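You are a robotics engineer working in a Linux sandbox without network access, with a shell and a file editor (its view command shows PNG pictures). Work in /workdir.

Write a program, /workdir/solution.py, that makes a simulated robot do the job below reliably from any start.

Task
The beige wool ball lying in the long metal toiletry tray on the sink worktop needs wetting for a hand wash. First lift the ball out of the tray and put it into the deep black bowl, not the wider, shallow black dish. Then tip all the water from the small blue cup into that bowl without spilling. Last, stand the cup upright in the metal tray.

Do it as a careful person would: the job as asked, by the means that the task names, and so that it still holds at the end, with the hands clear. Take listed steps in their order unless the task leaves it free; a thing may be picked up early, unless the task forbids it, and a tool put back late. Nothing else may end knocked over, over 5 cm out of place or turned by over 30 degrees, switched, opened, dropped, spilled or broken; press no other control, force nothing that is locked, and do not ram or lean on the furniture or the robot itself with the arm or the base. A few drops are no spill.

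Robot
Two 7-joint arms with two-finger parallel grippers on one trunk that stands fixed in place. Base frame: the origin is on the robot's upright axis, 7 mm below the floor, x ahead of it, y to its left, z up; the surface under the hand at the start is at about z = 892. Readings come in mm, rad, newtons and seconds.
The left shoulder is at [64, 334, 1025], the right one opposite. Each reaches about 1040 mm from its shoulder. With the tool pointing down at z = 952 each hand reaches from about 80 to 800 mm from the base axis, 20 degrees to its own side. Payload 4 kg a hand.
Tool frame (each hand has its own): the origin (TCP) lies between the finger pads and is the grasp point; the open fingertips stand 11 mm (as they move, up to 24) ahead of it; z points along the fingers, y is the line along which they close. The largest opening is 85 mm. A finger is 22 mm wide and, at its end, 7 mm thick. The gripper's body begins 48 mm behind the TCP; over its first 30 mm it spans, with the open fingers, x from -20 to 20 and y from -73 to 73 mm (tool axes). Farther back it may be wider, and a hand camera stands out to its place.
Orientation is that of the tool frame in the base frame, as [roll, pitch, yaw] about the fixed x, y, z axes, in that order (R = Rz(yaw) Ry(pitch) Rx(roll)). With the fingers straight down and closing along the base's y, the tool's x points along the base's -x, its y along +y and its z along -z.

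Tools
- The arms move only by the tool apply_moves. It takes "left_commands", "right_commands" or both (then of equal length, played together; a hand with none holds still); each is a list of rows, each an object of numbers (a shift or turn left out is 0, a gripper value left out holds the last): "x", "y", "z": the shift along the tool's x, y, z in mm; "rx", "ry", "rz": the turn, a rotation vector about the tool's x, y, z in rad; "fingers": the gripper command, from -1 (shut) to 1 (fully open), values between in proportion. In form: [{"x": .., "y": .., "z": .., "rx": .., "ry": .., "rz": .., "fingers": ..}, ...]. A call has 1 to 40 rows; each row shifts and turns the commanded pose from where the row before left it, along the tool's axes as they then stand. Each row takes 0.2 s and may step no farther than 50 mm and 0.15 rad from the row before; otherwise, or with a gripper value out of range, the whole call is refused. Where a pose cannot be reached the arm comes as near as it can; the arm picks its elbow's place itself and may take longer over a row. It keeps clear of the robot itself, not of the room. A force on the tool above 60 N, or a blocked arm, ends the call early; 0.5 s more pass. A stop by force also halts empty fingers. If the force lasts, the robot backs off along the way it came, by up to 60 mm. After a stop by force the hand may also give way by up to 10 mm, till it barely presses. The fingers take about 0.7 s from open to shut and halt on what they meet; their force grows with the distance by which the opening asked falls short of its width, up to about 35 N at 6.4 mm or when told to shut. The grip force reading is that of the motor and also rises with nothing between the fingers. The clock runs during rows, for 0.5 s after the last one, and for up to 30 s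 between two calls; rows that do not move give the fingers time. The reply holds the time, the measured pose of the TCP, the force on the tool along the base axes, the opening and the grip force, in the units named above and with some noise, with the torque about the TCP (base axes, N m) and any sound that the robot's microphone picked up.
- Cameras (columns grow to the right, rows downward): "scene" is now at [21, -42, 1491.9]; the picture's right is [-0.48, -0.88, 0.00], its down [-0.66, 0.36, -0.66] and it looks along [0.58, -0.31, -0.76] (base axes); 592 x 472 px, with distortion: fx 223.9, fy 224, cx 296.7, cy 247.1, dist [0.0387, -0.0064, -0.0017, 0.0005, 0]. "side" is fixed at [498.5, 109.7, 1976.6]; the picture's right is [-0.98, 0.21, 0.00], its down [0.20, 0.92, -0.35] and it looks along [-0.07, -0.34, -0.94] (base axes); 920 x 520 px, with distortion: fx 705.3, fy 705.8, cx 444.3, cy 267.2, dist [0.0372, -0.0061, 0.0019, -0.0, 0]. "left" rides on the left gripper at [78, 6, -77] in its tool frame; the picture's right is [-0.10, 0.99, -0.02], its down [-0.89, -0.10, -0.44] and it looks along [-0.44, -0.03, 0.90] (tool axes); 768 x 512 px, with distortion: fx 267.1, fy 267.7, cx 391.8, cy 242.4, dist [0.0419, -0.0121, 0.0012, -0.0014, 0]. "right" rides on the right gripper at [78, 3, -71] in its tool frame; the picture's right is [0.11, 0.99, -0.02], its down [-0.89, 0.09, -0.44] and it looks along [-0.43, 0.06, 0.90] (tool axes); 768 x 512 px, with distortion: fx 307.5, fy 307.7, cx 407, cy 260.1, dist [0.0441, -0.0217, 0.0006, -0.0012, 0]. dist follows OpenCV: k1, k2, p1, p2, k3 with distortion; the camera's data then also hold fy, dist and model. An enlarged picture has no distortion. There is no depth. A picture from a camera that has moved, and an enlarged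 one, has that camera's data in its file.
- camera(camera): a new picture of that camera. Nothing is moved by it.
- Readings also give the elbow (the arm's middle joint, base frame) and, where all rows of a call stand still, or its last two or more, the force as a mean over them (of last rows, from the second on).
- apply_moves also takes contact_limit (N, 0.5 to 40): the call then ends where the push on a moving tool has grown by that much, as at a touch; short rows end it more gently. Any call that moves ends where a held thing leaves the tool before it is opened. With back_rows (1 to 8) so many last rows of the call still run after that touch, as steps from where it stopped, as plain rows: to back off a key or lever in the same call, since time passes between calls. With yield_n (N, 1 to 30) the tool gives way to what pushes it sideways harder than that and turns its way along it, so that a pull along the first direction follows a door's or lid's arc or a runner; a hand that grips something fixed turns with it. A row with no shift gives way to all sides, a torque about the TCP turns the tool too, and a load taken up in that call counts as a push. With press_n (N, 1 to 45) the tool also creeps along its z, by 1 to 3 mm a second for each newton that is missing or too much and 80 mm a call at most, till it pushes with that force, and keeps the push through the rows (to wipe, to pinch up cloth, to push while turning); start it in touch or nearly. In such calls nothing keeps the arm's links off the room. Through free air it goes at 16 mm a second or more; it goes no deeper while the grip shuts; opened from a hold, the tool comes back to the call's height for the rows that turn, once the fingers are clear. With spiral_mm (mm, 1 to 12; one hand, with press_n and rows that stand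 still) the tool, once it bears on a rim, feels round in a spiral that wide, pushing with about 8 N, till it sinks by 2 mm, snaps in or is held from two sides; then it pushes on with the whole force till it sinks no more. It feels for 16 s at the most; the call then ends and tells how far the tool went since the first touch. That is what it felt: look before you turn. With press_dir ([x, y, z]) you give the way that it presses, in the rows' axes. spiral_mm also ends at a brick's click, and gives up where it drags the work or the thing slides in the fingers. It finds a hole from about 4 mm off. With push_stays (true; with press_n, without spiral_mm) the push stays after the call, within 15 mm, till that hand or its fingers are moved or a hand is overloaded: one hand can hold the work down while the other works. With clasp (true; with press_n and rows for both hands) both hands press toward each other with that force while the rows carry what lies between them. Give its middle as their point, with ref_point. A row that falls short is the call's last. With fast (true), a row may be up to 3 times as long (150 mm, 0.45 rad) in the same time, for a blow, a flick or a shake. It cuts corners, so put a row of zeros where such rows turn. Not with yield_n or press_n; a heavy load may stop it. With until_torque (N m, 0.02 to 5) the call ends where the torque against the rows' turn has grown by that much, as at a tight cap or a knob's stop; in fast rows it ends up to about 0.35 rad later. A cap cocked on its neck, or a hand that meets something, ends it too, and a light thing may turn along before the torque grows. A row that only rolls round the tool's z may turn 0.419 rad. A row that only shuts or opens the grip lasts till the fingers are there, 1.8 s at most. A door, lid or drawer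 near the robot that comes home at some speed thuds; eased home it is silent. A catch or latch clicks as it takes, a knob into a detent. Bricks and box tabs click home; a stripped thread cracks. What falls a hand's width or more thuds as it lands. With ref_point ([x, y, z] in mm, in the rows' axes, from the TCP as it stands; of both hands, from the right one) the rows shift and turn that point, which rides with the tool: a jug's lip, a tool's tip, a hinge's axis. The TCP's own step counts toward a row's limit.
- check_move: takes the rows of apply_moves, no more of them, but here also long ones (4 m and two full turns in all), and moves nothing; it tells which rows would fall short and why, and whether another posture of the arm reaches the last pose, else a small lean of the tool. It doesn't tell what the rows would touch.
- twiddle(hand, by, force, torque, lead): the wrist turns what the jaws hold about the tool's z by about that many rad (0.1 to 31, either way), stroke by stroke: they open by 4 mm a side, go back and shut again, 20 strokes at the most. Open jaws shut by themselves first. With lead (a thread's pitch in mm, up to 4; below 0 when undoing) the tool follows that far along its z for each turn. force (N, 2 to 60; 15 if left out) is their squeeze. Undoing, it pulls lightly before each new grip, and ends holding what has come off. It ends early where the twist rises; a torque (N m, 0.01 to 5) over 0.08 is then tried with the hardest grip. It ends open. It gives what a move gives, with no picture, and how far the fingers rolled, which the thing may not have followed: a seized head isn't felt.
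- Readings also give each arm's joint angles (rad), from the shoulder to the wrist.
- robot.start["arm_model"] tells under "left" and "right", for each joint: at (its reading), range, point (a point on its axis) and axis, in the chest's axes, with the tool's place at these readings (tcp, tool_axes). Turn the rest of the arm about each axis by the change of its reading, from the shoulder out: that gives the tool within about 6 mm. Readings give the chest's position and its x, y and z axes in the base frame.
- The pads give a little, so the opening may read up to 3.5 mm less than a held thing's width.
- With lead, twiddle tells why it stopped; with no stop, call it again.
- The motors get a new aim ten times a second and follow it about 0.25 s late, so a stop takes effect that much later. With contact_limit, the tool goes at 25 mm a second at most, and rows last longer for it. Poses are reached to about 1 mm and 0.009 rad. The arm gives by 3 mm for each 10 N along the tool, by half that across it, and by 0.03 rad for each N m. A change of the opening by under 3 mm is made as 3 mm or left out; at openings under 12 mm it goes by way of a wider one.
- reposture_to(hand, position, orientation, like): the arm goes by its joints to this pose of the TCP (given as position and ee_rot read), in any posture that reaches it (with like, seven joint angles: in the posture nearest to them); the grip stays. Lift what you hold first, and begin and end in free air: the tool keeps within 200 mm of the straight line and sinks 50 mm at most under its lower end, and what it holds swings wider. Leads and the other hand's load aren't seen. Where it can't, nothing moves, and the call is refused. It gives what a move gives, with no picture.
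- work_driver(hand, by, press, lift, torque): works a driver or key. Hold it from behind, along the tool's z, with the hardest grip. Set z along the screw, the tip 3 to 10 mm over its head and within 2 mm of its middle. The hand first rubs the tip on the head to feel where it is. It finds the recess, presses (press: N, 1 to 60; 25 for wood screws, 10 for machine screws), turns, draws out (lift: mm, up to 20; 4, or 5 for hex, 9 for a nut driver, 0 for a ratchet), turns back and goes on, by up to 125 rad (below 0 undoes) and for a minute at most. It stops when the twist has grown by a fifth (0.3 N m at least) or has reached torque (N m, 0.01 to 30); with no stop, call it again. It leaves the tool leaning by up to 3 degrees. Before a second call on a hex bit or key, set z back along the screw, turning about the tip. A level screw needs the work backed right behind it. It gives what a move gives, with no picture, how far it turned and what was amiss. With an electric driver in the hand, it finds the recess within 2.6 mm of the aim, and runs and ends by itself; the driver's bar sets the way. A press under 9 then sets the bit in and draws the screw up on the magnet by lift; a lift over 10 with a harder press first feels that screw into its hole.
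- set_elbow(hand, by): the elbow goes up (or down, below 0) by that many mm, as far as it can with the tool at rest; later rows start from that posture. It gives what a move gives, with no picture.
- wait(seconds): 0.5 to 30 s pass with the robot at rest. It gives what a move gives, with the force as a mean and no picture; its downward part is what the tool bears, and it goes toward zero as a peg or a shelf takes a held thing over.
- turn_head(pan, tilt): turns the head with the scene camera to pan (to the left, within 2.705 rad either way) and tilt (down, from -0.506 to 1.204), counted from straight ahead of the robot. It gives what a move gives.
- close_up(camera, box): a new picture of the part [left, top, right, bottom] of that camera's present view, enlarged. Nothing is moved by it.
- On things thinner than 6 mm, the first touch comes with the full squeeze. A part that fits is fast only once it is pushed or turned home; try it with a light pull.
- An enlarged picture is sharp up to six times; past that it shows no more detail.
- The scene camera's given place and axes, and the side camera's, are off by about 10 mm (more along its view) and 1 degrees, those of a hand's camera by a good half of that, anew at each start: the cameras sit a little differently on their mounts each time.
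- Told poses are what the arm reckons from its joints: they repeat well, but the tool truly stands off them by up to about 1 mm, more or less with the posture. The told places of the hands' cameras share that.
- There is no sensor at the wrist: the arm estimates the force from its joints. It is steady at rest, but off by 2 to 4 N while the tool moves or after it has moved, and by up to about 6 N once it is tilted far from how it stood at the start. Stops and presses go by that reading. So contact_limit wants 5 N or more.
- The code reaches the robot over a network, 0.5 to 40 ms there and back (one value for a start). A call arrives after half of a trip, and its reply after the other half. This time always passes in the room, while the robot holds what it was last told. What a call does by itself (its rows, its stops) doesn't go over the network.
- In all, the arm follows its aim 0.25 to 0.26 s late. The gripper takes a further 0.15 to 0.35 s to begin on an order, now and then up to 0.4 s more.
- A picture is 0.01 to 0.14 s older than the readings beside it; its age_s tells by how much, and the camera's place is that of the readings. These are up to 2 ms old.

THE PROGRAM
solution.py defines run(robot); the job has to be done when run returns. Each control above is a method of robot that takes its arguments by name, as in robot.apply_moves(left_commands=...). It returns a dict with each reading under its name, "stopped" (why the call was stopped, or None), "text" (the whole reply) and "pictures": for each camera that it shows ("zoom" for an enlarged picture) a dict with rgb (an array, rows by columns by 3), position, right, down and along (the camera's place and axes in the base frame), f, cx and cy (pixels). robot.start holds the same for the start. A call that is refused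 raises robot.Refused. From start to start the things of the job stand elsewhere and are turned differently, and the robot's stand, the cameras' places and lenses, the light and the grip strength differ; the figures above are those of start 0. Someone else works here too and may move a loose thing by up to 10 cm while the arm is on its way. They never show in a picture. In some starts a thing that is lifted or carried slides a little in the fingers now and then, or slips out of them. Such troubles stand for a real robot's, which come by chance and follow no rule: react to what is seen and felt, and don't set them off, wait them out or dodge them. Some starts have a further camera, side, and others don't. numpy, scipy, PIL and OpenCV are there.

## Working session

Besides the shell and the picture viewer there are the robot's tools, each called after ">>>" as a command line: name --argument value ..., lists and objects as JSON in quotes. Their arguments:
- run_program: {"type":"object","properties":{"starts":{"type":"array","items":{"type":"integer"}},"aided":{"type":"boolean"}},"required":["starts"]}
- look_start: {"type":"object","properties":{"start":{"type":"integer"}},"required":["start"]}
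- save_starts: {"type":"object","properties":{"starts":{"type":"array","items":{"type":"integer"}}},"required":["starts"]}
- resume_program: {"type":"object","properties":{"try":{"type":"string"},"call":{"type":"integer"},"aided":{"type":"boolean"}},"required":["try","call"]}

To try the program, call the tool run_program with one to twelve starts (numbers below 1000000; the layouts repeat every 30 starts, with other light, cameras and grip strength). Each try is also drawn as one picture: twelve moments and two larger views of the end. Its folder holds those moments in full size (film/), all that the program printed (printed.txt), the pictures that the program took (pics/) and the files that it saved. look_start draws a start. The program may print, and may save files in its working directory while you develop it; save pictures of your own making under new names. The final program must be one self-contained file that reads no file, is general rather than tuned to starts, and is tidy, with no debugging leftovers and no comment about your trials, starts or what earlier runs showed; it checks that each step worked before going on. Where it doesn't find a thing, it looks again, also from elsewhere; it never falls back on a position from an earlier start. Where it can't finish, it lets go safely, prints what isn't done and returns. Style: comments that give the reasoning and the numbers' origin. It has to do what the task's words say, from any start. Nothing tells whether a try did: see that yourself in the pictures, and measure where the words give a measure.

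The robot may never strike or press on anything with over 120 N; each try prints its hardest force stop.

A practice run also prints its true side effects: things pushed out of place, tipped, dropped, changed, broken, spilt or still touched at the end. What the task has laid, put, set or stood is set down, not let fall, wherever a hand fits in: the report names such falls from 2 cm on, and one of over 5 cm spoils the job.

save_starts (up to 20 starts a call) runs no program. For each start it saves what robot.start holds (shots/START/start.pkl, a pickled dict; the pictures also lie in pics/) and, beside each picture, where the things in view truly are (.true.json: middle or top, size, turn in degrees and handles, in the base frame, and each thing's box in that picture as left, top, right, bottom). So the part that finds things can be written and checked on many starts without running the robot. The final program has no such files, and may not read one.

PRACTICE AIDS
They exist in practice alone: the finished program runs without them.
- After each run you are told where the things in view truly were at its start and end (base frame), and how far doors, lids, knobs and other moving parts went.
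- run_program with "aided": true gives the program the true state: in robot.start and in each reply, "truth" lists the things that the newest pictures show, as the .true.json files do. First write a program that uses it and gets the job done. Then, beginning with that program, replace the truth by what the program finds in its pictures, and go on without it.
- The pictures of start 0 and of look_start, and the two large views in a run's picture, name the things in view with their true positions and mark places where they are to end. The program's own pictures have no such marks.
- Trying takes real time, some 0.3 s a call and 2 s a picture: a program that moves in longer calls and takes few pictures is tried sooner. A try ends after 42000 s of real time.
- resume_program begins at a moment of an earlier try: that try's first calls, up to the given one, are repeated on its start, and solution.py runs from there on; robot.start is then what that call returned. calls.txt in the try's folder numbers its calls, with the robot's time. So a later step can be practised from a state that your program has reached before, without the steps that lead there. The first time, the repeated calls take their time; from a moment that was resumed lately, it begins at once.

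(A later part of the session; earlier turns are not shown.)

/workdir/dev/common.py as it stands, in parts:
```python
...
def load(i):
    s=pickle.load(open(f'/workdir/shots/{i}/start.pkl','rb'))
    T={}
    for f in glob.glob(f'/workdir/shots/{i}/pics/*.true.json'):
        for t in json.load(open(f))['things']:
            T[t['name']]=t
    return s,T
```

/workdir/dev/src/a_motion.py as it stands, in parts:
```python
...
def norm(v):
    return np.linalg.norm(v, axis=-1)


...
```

```bash
cd /workdir; cat dev/src/aided1.py; echo ------; cat dev/src/pourtest.py; echo -----; cat dev/common.py dev/mont.py
```

```text
import pickle
np.set_printoptions(precision=2,suppress=True,linewidth=200)
PROFILE=np.array([(0,0.07),(0.5,0.07),(0.72,0.2),(0.89,0.5),(1,0.92)])
def run(robot):
    pics=[]
    try: job(robot,pics)
    finally: pickle.dump(pics,open('pics.pkl','wb'))
def job(robot,pics):
    arm,left=Arm(robot,'right'),Arm(robot,'left')
    T={t['name']:t for t in robot.start['truth']}
    for c in ('right','scene','left'): pics.append(('start_'+c,robot.start['pictures'][c],dict(T),tuple(arm.pose),arm.width))
    def look(tag,c='right'):
        r=robot.camera(camera=c)
        for t in r['truth']:
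            if t['name'] in T and norm(np.subtract(t['centre'],T[t['name']]['centre']))>3: print('   moved',t['name'],T[t['name']]['centre'],t['centre'],t.get('tilt'),'rel',(arm.pose.R.T@(t['centre']-arm.pose.p)).round(1))
            T[t['name']]=t
        pics.append((tag,r['pictures'][c],dict(T),tuple(arm.pose),arm.width))
        print(tag,arm.reply['time'],'w',arm.width,arm.reading('finger_force'),'F',arm.reading('contact_force'),'q',arm.reading('joint angles'))
    C=lambda n:np.array(T[n]['centre'])
    BALL,BOWL,CUP,TRAY='wool dryer ball','black bowl','detergent cup','silver tray'
    def roll(a,by=0.9): return a.pose.R@turn([0,0,-by*np.sign(a.reading('joint angles')[6])*np.sign(a.axes[6]@a.tool.R[:,2])])
    left.follow([Pose(np.array([330.,400,1220]),roll(left,1.2))])
    arm.follow([Pose(np.array([380.,-130,1200]),roll(arm,0.5))])
    arm.reposture(Pose(np.array([330.,-140,1230]),aim(-30,38)));look('s1')
    arm.follow([Pose(np.array([420.,-120,1190]),aim(-65,33))]);look('s2')
    arm.follow([Pose(np.array([520.,-130,1200]),aim(15,48))]);look('s3')
    arm.raise_elbow();print(arm.reply['text'][:200],arm.reading('joint angles'))
    top=T[BOWL]['foot_top_z'][0]
    def obstacles():
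        b=C(BOWL);r=np.mean(T[BOWL]['size'][:2])/2
        def bowl(p):
            f=np.stack([norm(p[...,:2]-b[:2]),p[...,2]-top],-1)
            return np.min([off_segment(f,u*r,v*r) for u,v in zip(PROFILE,PROFILE[1:])],0)
        c=np.array(T['hair dryer cord']['corners'])
        bot=C(TRAY)+level(T[TRAY]['yaw']+90)*30
        return [(bowl,12),(lambda p:np.where(np.arange(p.shape[1])>16,p[...,2]-top,1e3),40),(lambda p:off_segment(p,c[0],c[2])-4,60),(lambda p:off_segment(p,(-60,0,700),(-60,0,1450))-40,60),(lambda p:norm(p-(0,-20,1500))-70,40),(lambda p:off_segment(p,bot,bot+140*UP)-19,25)]
    def hub(p,h): return Pose(np.array([p[0]-250,p[1],top+170]),aim(h,30))
    b=C(BALL);home=b.copy();rb=T[BALL]['size'][0]/2
    def ball_opts(b,first):
        for h,t in itertools.product(range(-40,21,10),range(30,66,5)):
            g=Pose(b+2*UP,aim(h,t))
            yield ((t-40)/30)**2,[shifted(g,70,70),shifted(g,50,15),g]
    path=arm.choose(ball_opts(b,True),obstacles(),'ball')
    arm.follow(path[:1]);look('ball1')
    arm.follow(path[1:2]);look('ball2')
    if norm(C(BALL)-b)>4:
        b=C(BALL);path=arm.choose(ball_opts(b,True),obstacles(),'ball');arm.follow(path[:2]);look('ball2')
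    g=path[-1]
    print('touch',arm.follow([g],10,touch=10))
    arm.fingers(2*rb-18);look('ball_grip')
    arm.follow([shifted(g,0,30),shifted(g,70,70)],25);look('ball_lift')
    brim=T[BOWL]['foot_top_z'][1];RB=np.mean(T[BOWL]['size'][:2])/2
    def drop_opts():
        for h,t in itertools.product(range(-90,31,15),range(25,46,10)):
            d=Pose(at_height(C(BOWL),top+4+rb+4)+22*level(h),aim(h,t))
            over=Pose(at_height(C(BOWL),brim+rb+18)-(RB-10)*level(h),d.R)
            yield ((h+60)/60)**2,[Pose(np.array([over.p[0]+60,arm.pose.p[1],over.p[2]+10]),aim(h/2,35)),over,Pose(at_height(C(BOWL),brim+10)-15*level(h),d.R),shifted(d,0,12),d]
    path=arm.choose(drop_opts(),obstacles(),'bowl')
    arm.follow(path[:1]);look('ball_via');
    arm.follow(path[1:2]);look('ball_over')
    arm.follow(path[2:4],20)
    print('touch',arm.follow(path[4:],10,touch=7),arm.pose.p-path[4].p);look('ball_in')
    arm.fingers(2*rb+10)
    arm.follow(path[3:0:-1],20);look('ball_done');arm.fingers(OPEN)
    arm.follow(path[:1]);arm.raise_elbow();look('lane')
    c=C(CUP);hc=T[CUP]['size'][2];rc=np.mean(T[CUP]['size'][:2])/2;TILT=55
    def cup_opts(c):
        for h in range(-110,31,10):
            g=Pose(at_height(c,top+24)-4*level(h),aim(h,TILT))
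            yield 0,[shifted(g,40,110),shifted(g,25,30),g]
    path=arm.choose(cup_opts(c),obstacles(),'cup')
    arm.follow(path[:1]);look('cup1')
    arm.follow(path[1:2]);look('cup2')
    if norm(C(CUP)-c)>2:
        c=C(CUP);path=arm.choose(cup_opts(c),obstacles(),'cup');arm.follow(path[:2]);look('cup2')
    g=path[-1]
    print('touch',arm.follow([g],10,touch=10))
    arm.fingers(2*rc-7);look('cup_grip')
    arm.follow([shifted(g,0,30)],10);look('cup_lift')
    rim=g.R.T@(at_height(c,top+hc)-g.p);rim[1]=0;axis=g.R.T@UP
    brim=T[BOWL]['foot_top_z'][1]
    ring=np.array([level(a) for a in range(0,360,30)])*(rc-3)@g.R+rim
    body=np.vstack([HAND,np.c_[np.vstack([ring-3*axis,ring-(hc-3)*axis]),[3]*24]])
    def pour_opts():
        for h,phi,side in itertools.product(range(-90,31,15),(-25,25),(-40,0,40)):
            R0=aim(h,TILT);d=level(h+phi);lip=rim+rc*R0.T@d;path=[]
            spots=C(BOWL)-np.arange(20,70,2)[:,None]*level(h+side)
            free=np.minimum(norm((spots-C(BALL))[:,:2])-rb,RB-norm(spots-C(BOWL)))
            spot=spots[free.argmax()]
            for a in range(0,116,5):
                R=turn(np.cross(UP,d)*np.radians(a))@R0
                R=turn(UP*np.radians(h-heading_of(R[:,2])))@R
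                P=(body[:,:3]-lip)@R.T+at_height(spot,0)
                gap=np.abs(norm((P-C(BOWL))[:,:2])-RB)-body[:,3]-10
                z=max((brim+12-np.maximum(gap,0)-P[:,2]+body[:,3]).max(),brim)
                path.append(Pose(at_height(spot,z)-R@lip,R))
            yield (45-free.max())/5,[Pose(at_height(arm.pose.p,path[0].p[2]+5),arm.pose.R)]+path
    path=arm.choose(pour_opts(),obstacles(),'pour');b=C(BOWL)
    arm.follow(path[:1],15);look('cup_high')
    arm.follow(path[1:2],15);look('cup_over')
    if norm(C(BOWL)-b)>4:
        path=arm.choose(pour_opts(),obstacles(),'pour');arm.follow(path[:2],15);look('cup_over')
    print([round(min(p.p[2]+ring@p.R[2])-brim) for p in path])
    arm.follow(path[2:11],18);look('pour1')
    arm.follow(path[11:],30);arm.rows([{}]*5);look('pour2');look('side','side')
    arm.follow(path[-2:0:-1],40);look('poured')
    arm.follow([shifted(path[1],60,40)]);look('poured2')
    def tray_opts():
        spot=at_height(C(TRAY)+level(T[TRAY]['yaw']-90)*T[TRAY]['size'][1]*0.25,top+3.5+hc)
        for h in range(-40,21,5):
            R=aim(h,TILT);d=Pose(spot-R@rim,R)
            yield 0,[Pose(np.array([arm.pose.p[0]+60,spot[1],arm.pose.p[2]+20]),aim(h,40)),shifted(d,80,70),shifted(d,0,35),d]
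    path=arm.choose(tray_opts(),obstacles(),'tray')
    arm.follow(path[:2]);look('tray1')
    arm.follow(path[2:3],25);look('tray2')
    print('touch',arm.follow([shifted(path[3],0,-4)],4,touch=6),arm.pose.p-path[3].p,arm.reply['stopped']);look('tray3')
    arm.fingers(OPEN)
    arm.follow([shifted(path[3],25,30),path[1]],20);look('end')
------
np.set_printoptions(precision=2,suppress=True,linewidth=200)
PROFILE=np.array([(0,0.05),(0.5,0.05),(0.72,0.2),(0.87,0.5),(0.97,0.92),(1.03,0.92),(1.6,0.1)])
def run(robot):
    arm=Arm(robot,'right')
    def shots():
        robot.close_up(camera='side',box=[250,160,690,410]); return robot.camera(camera='right')
    away=Pose(np.array([450.,30,1120]),aim(-45,55))
    arm.follow([away],15)
    T={t['name']:t for t in shots()['truth']}
    C=lambda n:np.array(T[n]['centre'])
    BALL,BOWL,CUP='wool dryer ball','black bowl','detergent cup'
    top,brim=T[BOWL]['foot_top_z'];RB=np.mean(T[BOWL]['size'][:2])/2;rb=T[BALL]['size'][0]/2;hc=30;rc=33.7
    g=arm.pose;axis=g.R.T@UP;rim=g.R.T@(C(CUP)+15*UP-g.p)
    ring=np.array([level(a) for a in range(0,360,20)])*(rc-2)@g.R+rim
    body=np.vstack([HAND,np.c_[np.vstack([ring-2*axis,ring-(hc-2)*axis]),[2]*36]])
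    body[:18,1]-=np.sign(body[:18,1])*np.where(body[:18,2]>-50,9,0)
    body[[0,1,9,10],3]=8
    def pour(h,phi,side,rho):
        R0=aim(h,55);d=level(h+phi);lip=rim+rc*R0.T@d;path=[];L=[]
        spot=C(BOWL)-rho*level(side)
        for a in range(0,121,5):
            R=turn(np.cross(UP,d)*np.radians(a))@R0
            R=turn(UP*np.radians(h-heading_of(R[:,2])))@R
            mid=rim-hc/2*axis
            P=(body[:,:3]-mid)@R.T+at_height(spot,0);r=body[:,3]+MARGIN
            rr=norm((P-C(BOWL))[:,:2]);rr=np.clip(RB,rr-r,rr+r)
            need=top+np.interp(rr/RB,*PROFILE.T)*RB+r
            e=(r+rb)**2-norm((P-C(BALL))[:,:2])**2
            need=np.maximum(need,np.where(e>0,C(BALL)[2]+np.sqrt(np.abs(e)),0))
            path.append(Pose(at_height(spot,(need-P[:,2]).max()+RAISE)-R@mid,R));L.append(path[-1].p+R@lip)
        return path,np.array(L)
    best=None
    sd=heading_of(C(BALL)-C(BOWL))
    for h,phi,side,rho in itertools.product(HS,PHIS,(sd,),range(24,60,4)):
        path,L=pour(h,phi,side,rho);c=L[4:10,2].mean()-brim
        if best is None or c<best[0]: best=(c,h,phi,rho,path,L)
    c,h,phi,rho,path,L=best
    print(best[:4],(L[:,2]-brim).round(),norm((L-C(BOWL))[:,:2]).round(),(norm((L-C(BALL))[:,:2])-rb).round(),sep='\n')
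    over=Pose(at_height(path[0].p,brim+45+RAISE),path[0].R)
    arm.follow([over],15);arm.follow(path[:1],10)
    arm.follow(path[1:11],PACE);robot.camera(camera='right')
    arm.follow(path[11:],25);arm.rows([{}]*5)
    arm.follow([shifted(p,0,15) for p in path[::-1]]+[over],40)
    arm.follow([away]);T={t['name']:t for t in shots()['truth']};print(C(BALL),C(BOWL))
-----
import pickle, json, glob, os, numpy as np, cv2
def load(i):
    s=pickle.load(open(f'/workdir/shots/{i}/start.pkl','rb'))
    T={}
    for f in glob.glob(f'/workdir/shots/{i}/pics/*.true.json'):
        for t in json.load(open(f))['things']:
            T[t['name']]=t
    return s,T
import sys,cv2,glob,numpy as np,os
def mont(ims,cols=3,w=600,out='/workdir/dev/z.png',names=None):
    h=int(w*2/3);o=[]
    for k,im in enumerate(ims):
        f=min(w/im.shape[1],h/im.shape[0]);r=cv2.resize(im,None,fx=f,fy=f,interpolation=cv2.INTER_AREA if f<1 else cv2.INTER_CUBIC)[:h,:w]
        if r.ndim==2: r=np.dstack([r]*3)
        c=np.zeros((h,w,3),np.uint8);c[:r.shape[0],:r.shape[1]]=r
        if names: cv2.putText(c,str(names[k]),(5,18),0,0.55,(0,255,255),1)
        o.append(c)
    while len(o)%cols:o.append(np.zeros_like(o[0]))
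    cv2.imwrite(out,np.vstack([np.hstack(o[k:k+cols]) for k in range(0,len(o),cols)]))
if __name__=='__main__':
    fs=sys.argv[3:]
    mont([cv2.imread(f) for f in fs],int(sys.argv[1]),int(sys.argv[2]),names=[f.split('/')[-3][4:]+' '+os.path.basename(f)[:-4] for f in fs])
```

```bash
cd /workdir; ls runs/009_start0 runs/009_start0/pics; python3 dev/mont.py 4 480 $(ls runs/009_start0/pics/*right.png | head -24); nproc; free -g; python3 -c "
import sys; sys.path.insert(0,'dev')
from common import *
s,T=load(0)
for k,t in T.items(): print(t)
print(s.keys()); print({k:(v if k!='rgb' else v.shape) for k,v in s['pictures']['right'].items()})
"
```

```text
runs/009_start0:
calls.txt
film
film.png
pics
pics.pkl
printed.txt
solution.py

runs/009_start0/pics:
000_left.json
000_left.png
000_right.json
000_right.png
000_scene.json
000_scene.png
000_side.json
000_side.png
006_right.json
006_right.png
008_right.json
008_right.png
011_right.json
011_right.png
014_right.json
014_right.png
017_right.json
017_right.png
021_right.json
021_right.png
023_right.json
023_right.png
026_right.json
026_right.png
028_right.json
028_right.png
032_right.json
032_right.png
036_right.json
036_right.png
040_right.json
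040_right.png
043_right.json
043_right.png
045_right.json
045_right.png
049_right.json
049_right.png
051_right.json
051_right.png
054_right.json
054_right.png
2
               total        used        free      shared  buff/cache   available
Mem:               3           0           3           0           0           3
Swap:              0           0           0
{'name': 'wool dryer ball', 'centre': [801.0, -220.0, 928.0], 'size': [67.0, 67.0, 66.0], 'yaw': -75.0, 'tilt': 0, 'foot_top_z': [895.0, 961.0], 'box': [290, 373, 320, 411]}
{'name': 'black bowl', 'centre': [416.0, -239.0, 933.0], 'size': [185.0, 175.0, 83.0], 'yaw': 94.0, 'tilt': 0, 'foot_top_z': [892.0, 974.0], 'box': [126, 158, 284, 291]}
{'name': 'detergent cup', 'centre': [262.0, -272.0, 907.0], 'size': [69.0, 66.0, 30.0], 'yaw': 138.0, 'tilt': 0, 'foot_top_z': [892.0, 922.0], 'box': [119, 70, 196, 134]}
{'name': 'silver tray', 'centre': [796.0, -310.0, 900.0], 'size': [108.0, 279.0, 17.0], 'yaw': 178.0, 'tilt': 0, 'foot_top_z': [892.0, 909.0], 'box': [187, 358, 333, 404]}
{'name': 'hair dryer cord', 'centre': [325.0, -371.0, 916.0], 'corners': [[599.0, -455.0, 1382.0], [599.0, -455.0, 1382.0], [203.0, -333.0, 846.0], [203.0, -343.0, 395.0]], 'top_z': 1382.0, 'box': [-20, 57, 146, 247]}
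{'name': 'hair dryer switch', 'centre': [624.0, -381.0, 1464.0], 'handles': [[622.0, -380.0, 1464.0]], 'moves': 'slides', 'axis': [-0.39, -0.59, -0.71], 'now': 0.0, 'shut_open': [0.0, 23.0]}
{'name': 'hair dryer stand', 'centre': [649.0, -382.0, 1166.0], 'size': [161.0, 215.0, 550.0], 'yaw': 177.0, 'tilt': 0, 'foot_top_z': [892.0, 1441.0], 'box': [16, 299, 237, 518]}
{'name': 'hair dryer', 'centre': [662.0, -373.0, 1460.0], 'size': [92.0, 214.0, 189.0], 'yaw': 160.0, 'tilt': 5, 'foot_top_z': [1356.0, 1563.0]}
dict_keys(['stopped', 'text', 'time', 'left_position', 'left_ee_rot', 'left_contact_force', 'left_wrist_torque', 'left_width', 'left_finger_force', 'left_joint angles', 'left_elbow', 'right_position', 'right_ee_rot', 'right_contact_force', 'right_wrist_torque', 'right_width', 'right_finger_force', 'right_joint angles', 'right_elbow', 'chest position', 'chest axes', 'head pan, tilt', 'pictures', 'arm_model'])
{'position': array([ 237.2, -332.1, 1295.9]), 'right': array([-0.1067,  0.9942,  0.0151]), 'down': array([0.8949, 0.0894, 0.4374]), 'along': array([ 0.4335,  0.0601, -0.8992]), 'f': 307.5, 'cx': 407.0, 'cy': 260.1, 'fy': 307.7, 'dist': array([ 0.0441, -0.0217,  0.0006, -0.0012,  0.    ]), 'model': 'radial', 'age_s': 0.049, 'rgb': (512, 768, 3)}
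```

View /workdir/dev/z.png

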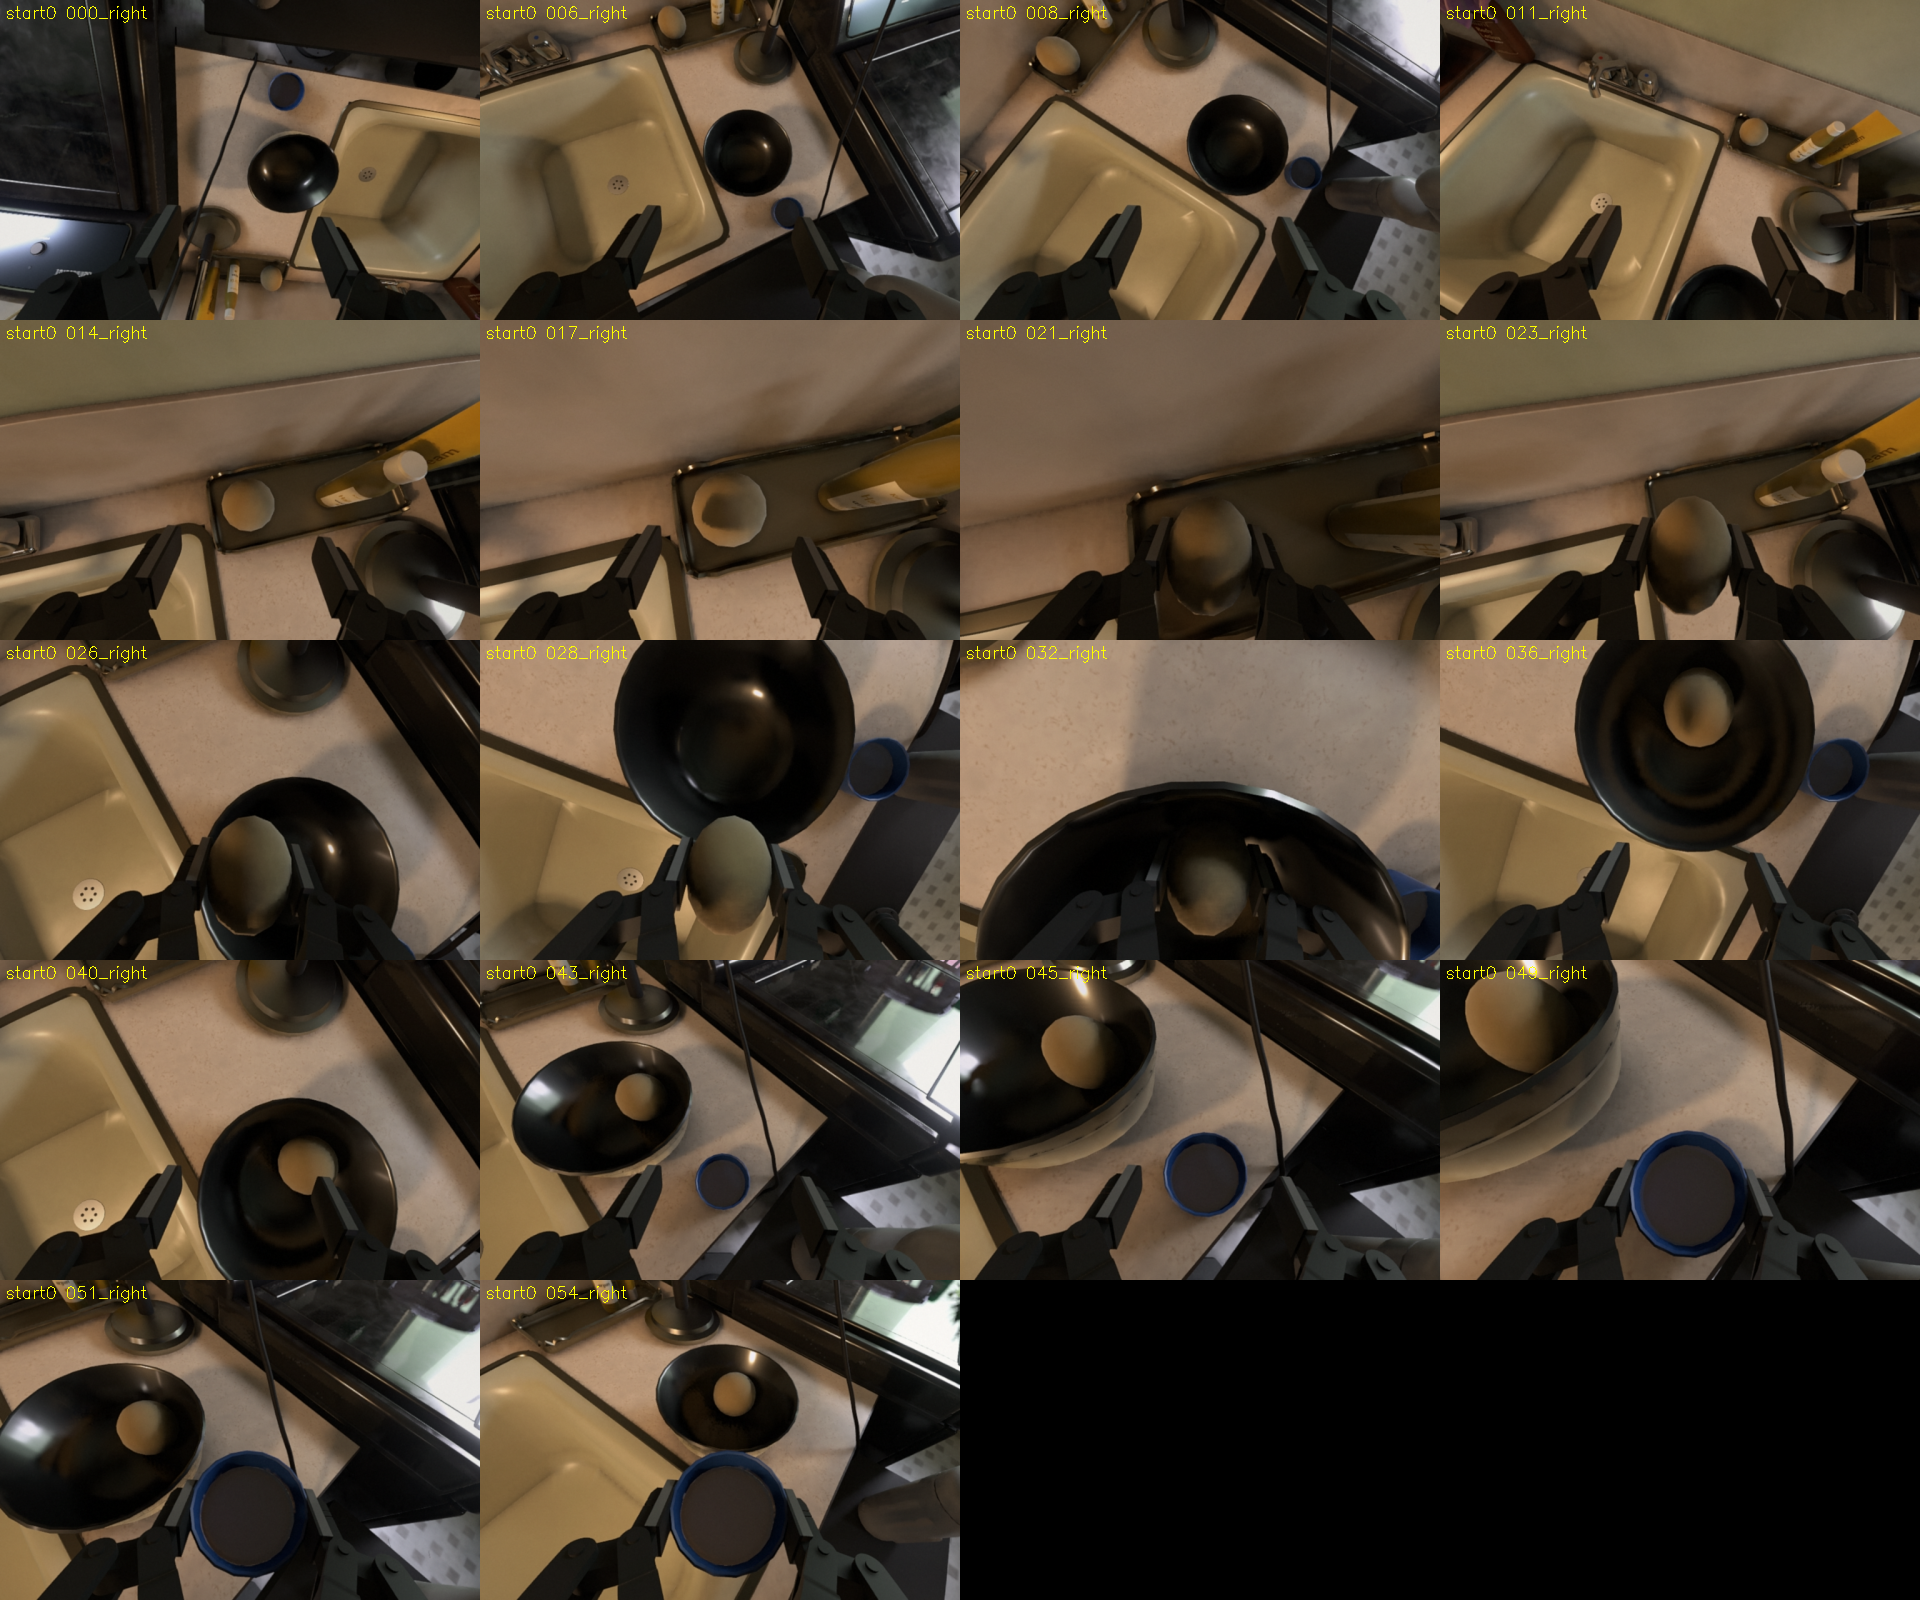

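```bash
cd /workdir/dev; python3 - <<'E'
from common import *
np.set_printoptions(precision=0,suppress=True,linewidth=200)
for i in range(20):
    s,T=load(i)
    c=np.array(T['hair dryer cord']['corners']);b=np.array(T['black bowl']['centre']);u=np.array(T['detergent cup']['centre']);top=T['black bowl']['foot_top_z'][0]
    a,e=c[-2],c[0]; d=(e-a);dh=d[:2]/np.linalg.norm(d[:2]);n=np.array([-dh[1],dh[0]])
    def rel(p):
        al=(p[:2]-a[:2])@dh;return np.array([al,(p[:2]-a[:2])@n,a[2]+al*d[2]/np.linalg.norm(d[:2])-top])
    print(i,'top',top,'bowl',b[:2],'cup',u[:2],'ball',np.array(T['wool dryer ball']['centre'][:2]),'cord',a[:2],'hd %.0f'%np.degrees(np.arctan2(dh[1],dh[0])),'bowl rel',rel(b),'cup rel',rel(u),'side' in s['pictures'], T['detergent cup']['size'][0],T['wool dryer ball']['size'][0],T['black bowl']['size'][0])
E
```

```text
0 top 892.0 bowl [ 416. -239.] cup [ 262. -272.] ball [ 801. -220.] cord [ 203. -333.] hd -17 bowl rel [176. 153. 182.] cup rel [38. 76.  4.] True 69.0 67.0 185.0
1 top 871.0 bowl [ 443. -380.] cup [ 291. -191.] ball [ 813. -235.] cord [ 217. -340.] hd -18 bowl rel [227.  31. 248.] cup rel [ 25. 164. -13.] True 69.0 66.0 183.0
2 top 951.0 bowl [ 594. -202.] cup [ 417. -111.] ball [ 905. -157.] cord [ 286. -294.] hd -14 bowl rel [277. 163. 309.] cup rel [ 83. 209.  59.] True 74.0 71.0 197.0
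3 top 949.0 bowl [ 539. -401.] cup [ 553. -196.] ball [ 899. -170.] cord [ 278. -354.] hd -9 bowl rel [265.  -4. 295.] cup rel [246. 201. 269.] True 74.0 71.0 197.0
4 top 884.0 bowl [ 452. -274.] cup [ 298. -203.] ball [ 775. -270.] cord [ 192. -357.] hd -18 bowl rel [223. 158. 243.] cup rel [ 54. 179.  25.] True 68.0 66.0 183.0
5 top 903.0 bowl [ 509. -253.] cup [ 343. -229.] ball [ 804. -212.] cord [ 216. -337.] hd -15 bowl rel [262. 155. 292.] cup rel [ 96. 137.  77.] True 70.0 68.0 187.0
6 top 974.0 bowl [ 575. -333.] cup [ 398. -146.] ball [937. -70.] cord [ 314. -281.] hd -9 bowl rel [266. -13. 294.] cup rel [ 63. 146.  32.] True 76.0 73.0 201.0
7 top 859.0 bowl [ 533. -210.] cup [ 321. -216.] ball [ 818. -127.] cord [ 259. -318.] hd -9 bowl rel [253. 150. 283.] cup rel [ 45. 111.  13.] True 68.0 65.0 180.0
8 top 973.0 bowl [ 563. -138.] cup [ 347. -124.] ball [873. -67.] cord [ 260. -264.] hd -8 bowl rel [282. 167. 315.] cup rel [ 67. 151.  36.] True 76.0 73.0 201.0
9 top 992.0 bowl [ 555. -244.] cup [ 378. -170.] ball [ 885. -240.] cord [ 222. -299.] hd -21 bowl rel [291. 172. 325.] cup rel [ 99. 177.  77.] True 78.0 75.0 207.0
10 top 853.0 bowl [ 403. -346.] cup [ 236. -272.] ball [ 750. -256.] cord [ 184. -330.] hd -18 bowl rel [213.  53. 232.] cup rel [31. 71. -3.] True 66.0 64.0 177.0
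11 top 879.0 bowl [ 512. -293.] cup [ 282. -190.] ball [ 805. -277.] cord [ 222. -353.] hd -19 bowl rel [255. 150. 285.] cup rel [  4. 174. -39.] True 68.0 66.0 182.0
12 top 945.0 bowl [ 452. -407.] cup [ 281. -203.] ball [ 840. -195.] cord [ 211. -354.] hd -14 bowl rel [247.   6. 270.] cup rel [ 32. 163.  -7.] True 75.0 72.0 199.0
13 top 887.0 bowl [ 457. -203.] cup [ 272. -229.] ball [ 780. -111.] cord [ 212. -286.] hd -10 bowl rel [227. 124. 247.] cup rel [49. 67. 18.] True 70.0 67.0 185.0
14 top 879.0 bowl [ 483. -275.] cup [ 268. -203.] ball [ 771. -218.] cord [ 197. -370.] hd -12 bowl rel [259. 154. 289.] cup rel [ 34. 178.  -2.] True 69.0 67.0 185.0
15 top 858.0 bowl [ 434. -328.] cup [ 364. -160.] ball [ 788. -222.] cord [ 224. -322.] hd -17 bowl rel [202.  56. 217.] cup rel [ 86. 196.  66.] True 67.0 65.0 180.0
16 top 962.0 bowl [ 510. -279.] cup [ 328. -271.] ball [ 917. -265.] cord [ 264. -375.] hd -19 bowl rel [202. 170. 212.] cup rel [ 27. 119. -14.] True 75.0 73.0 201.0
17 top 891.0 bowl [ 496. -270.] cup [ 307. -267.] ball [ 794. -248.] cord [ 198. -334.] hd -18 bowl rel [262. 155. 293.] cup rel [82. 98. 59.] True 70.0 68.0 187.0
18 top 982.0 bowl [ 504. -391.] cup [ 398. -176.] ball [ 917. -224.] cord [ 255. -362.] hd -16 bowl rel [247.  41. 269.] cup rel [ 86. 218.  61.] True 77.0 75.0 206.0
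19 top 866.0 bowl [ 456. -240.] cup [ 292. -272.] ball [ 773. -155.] cord [ 217. -323.] hd -12 bowl rel [217. 131. 235.] cup rel [63. 65. 36.] True 68.0 65.0 180.0
```

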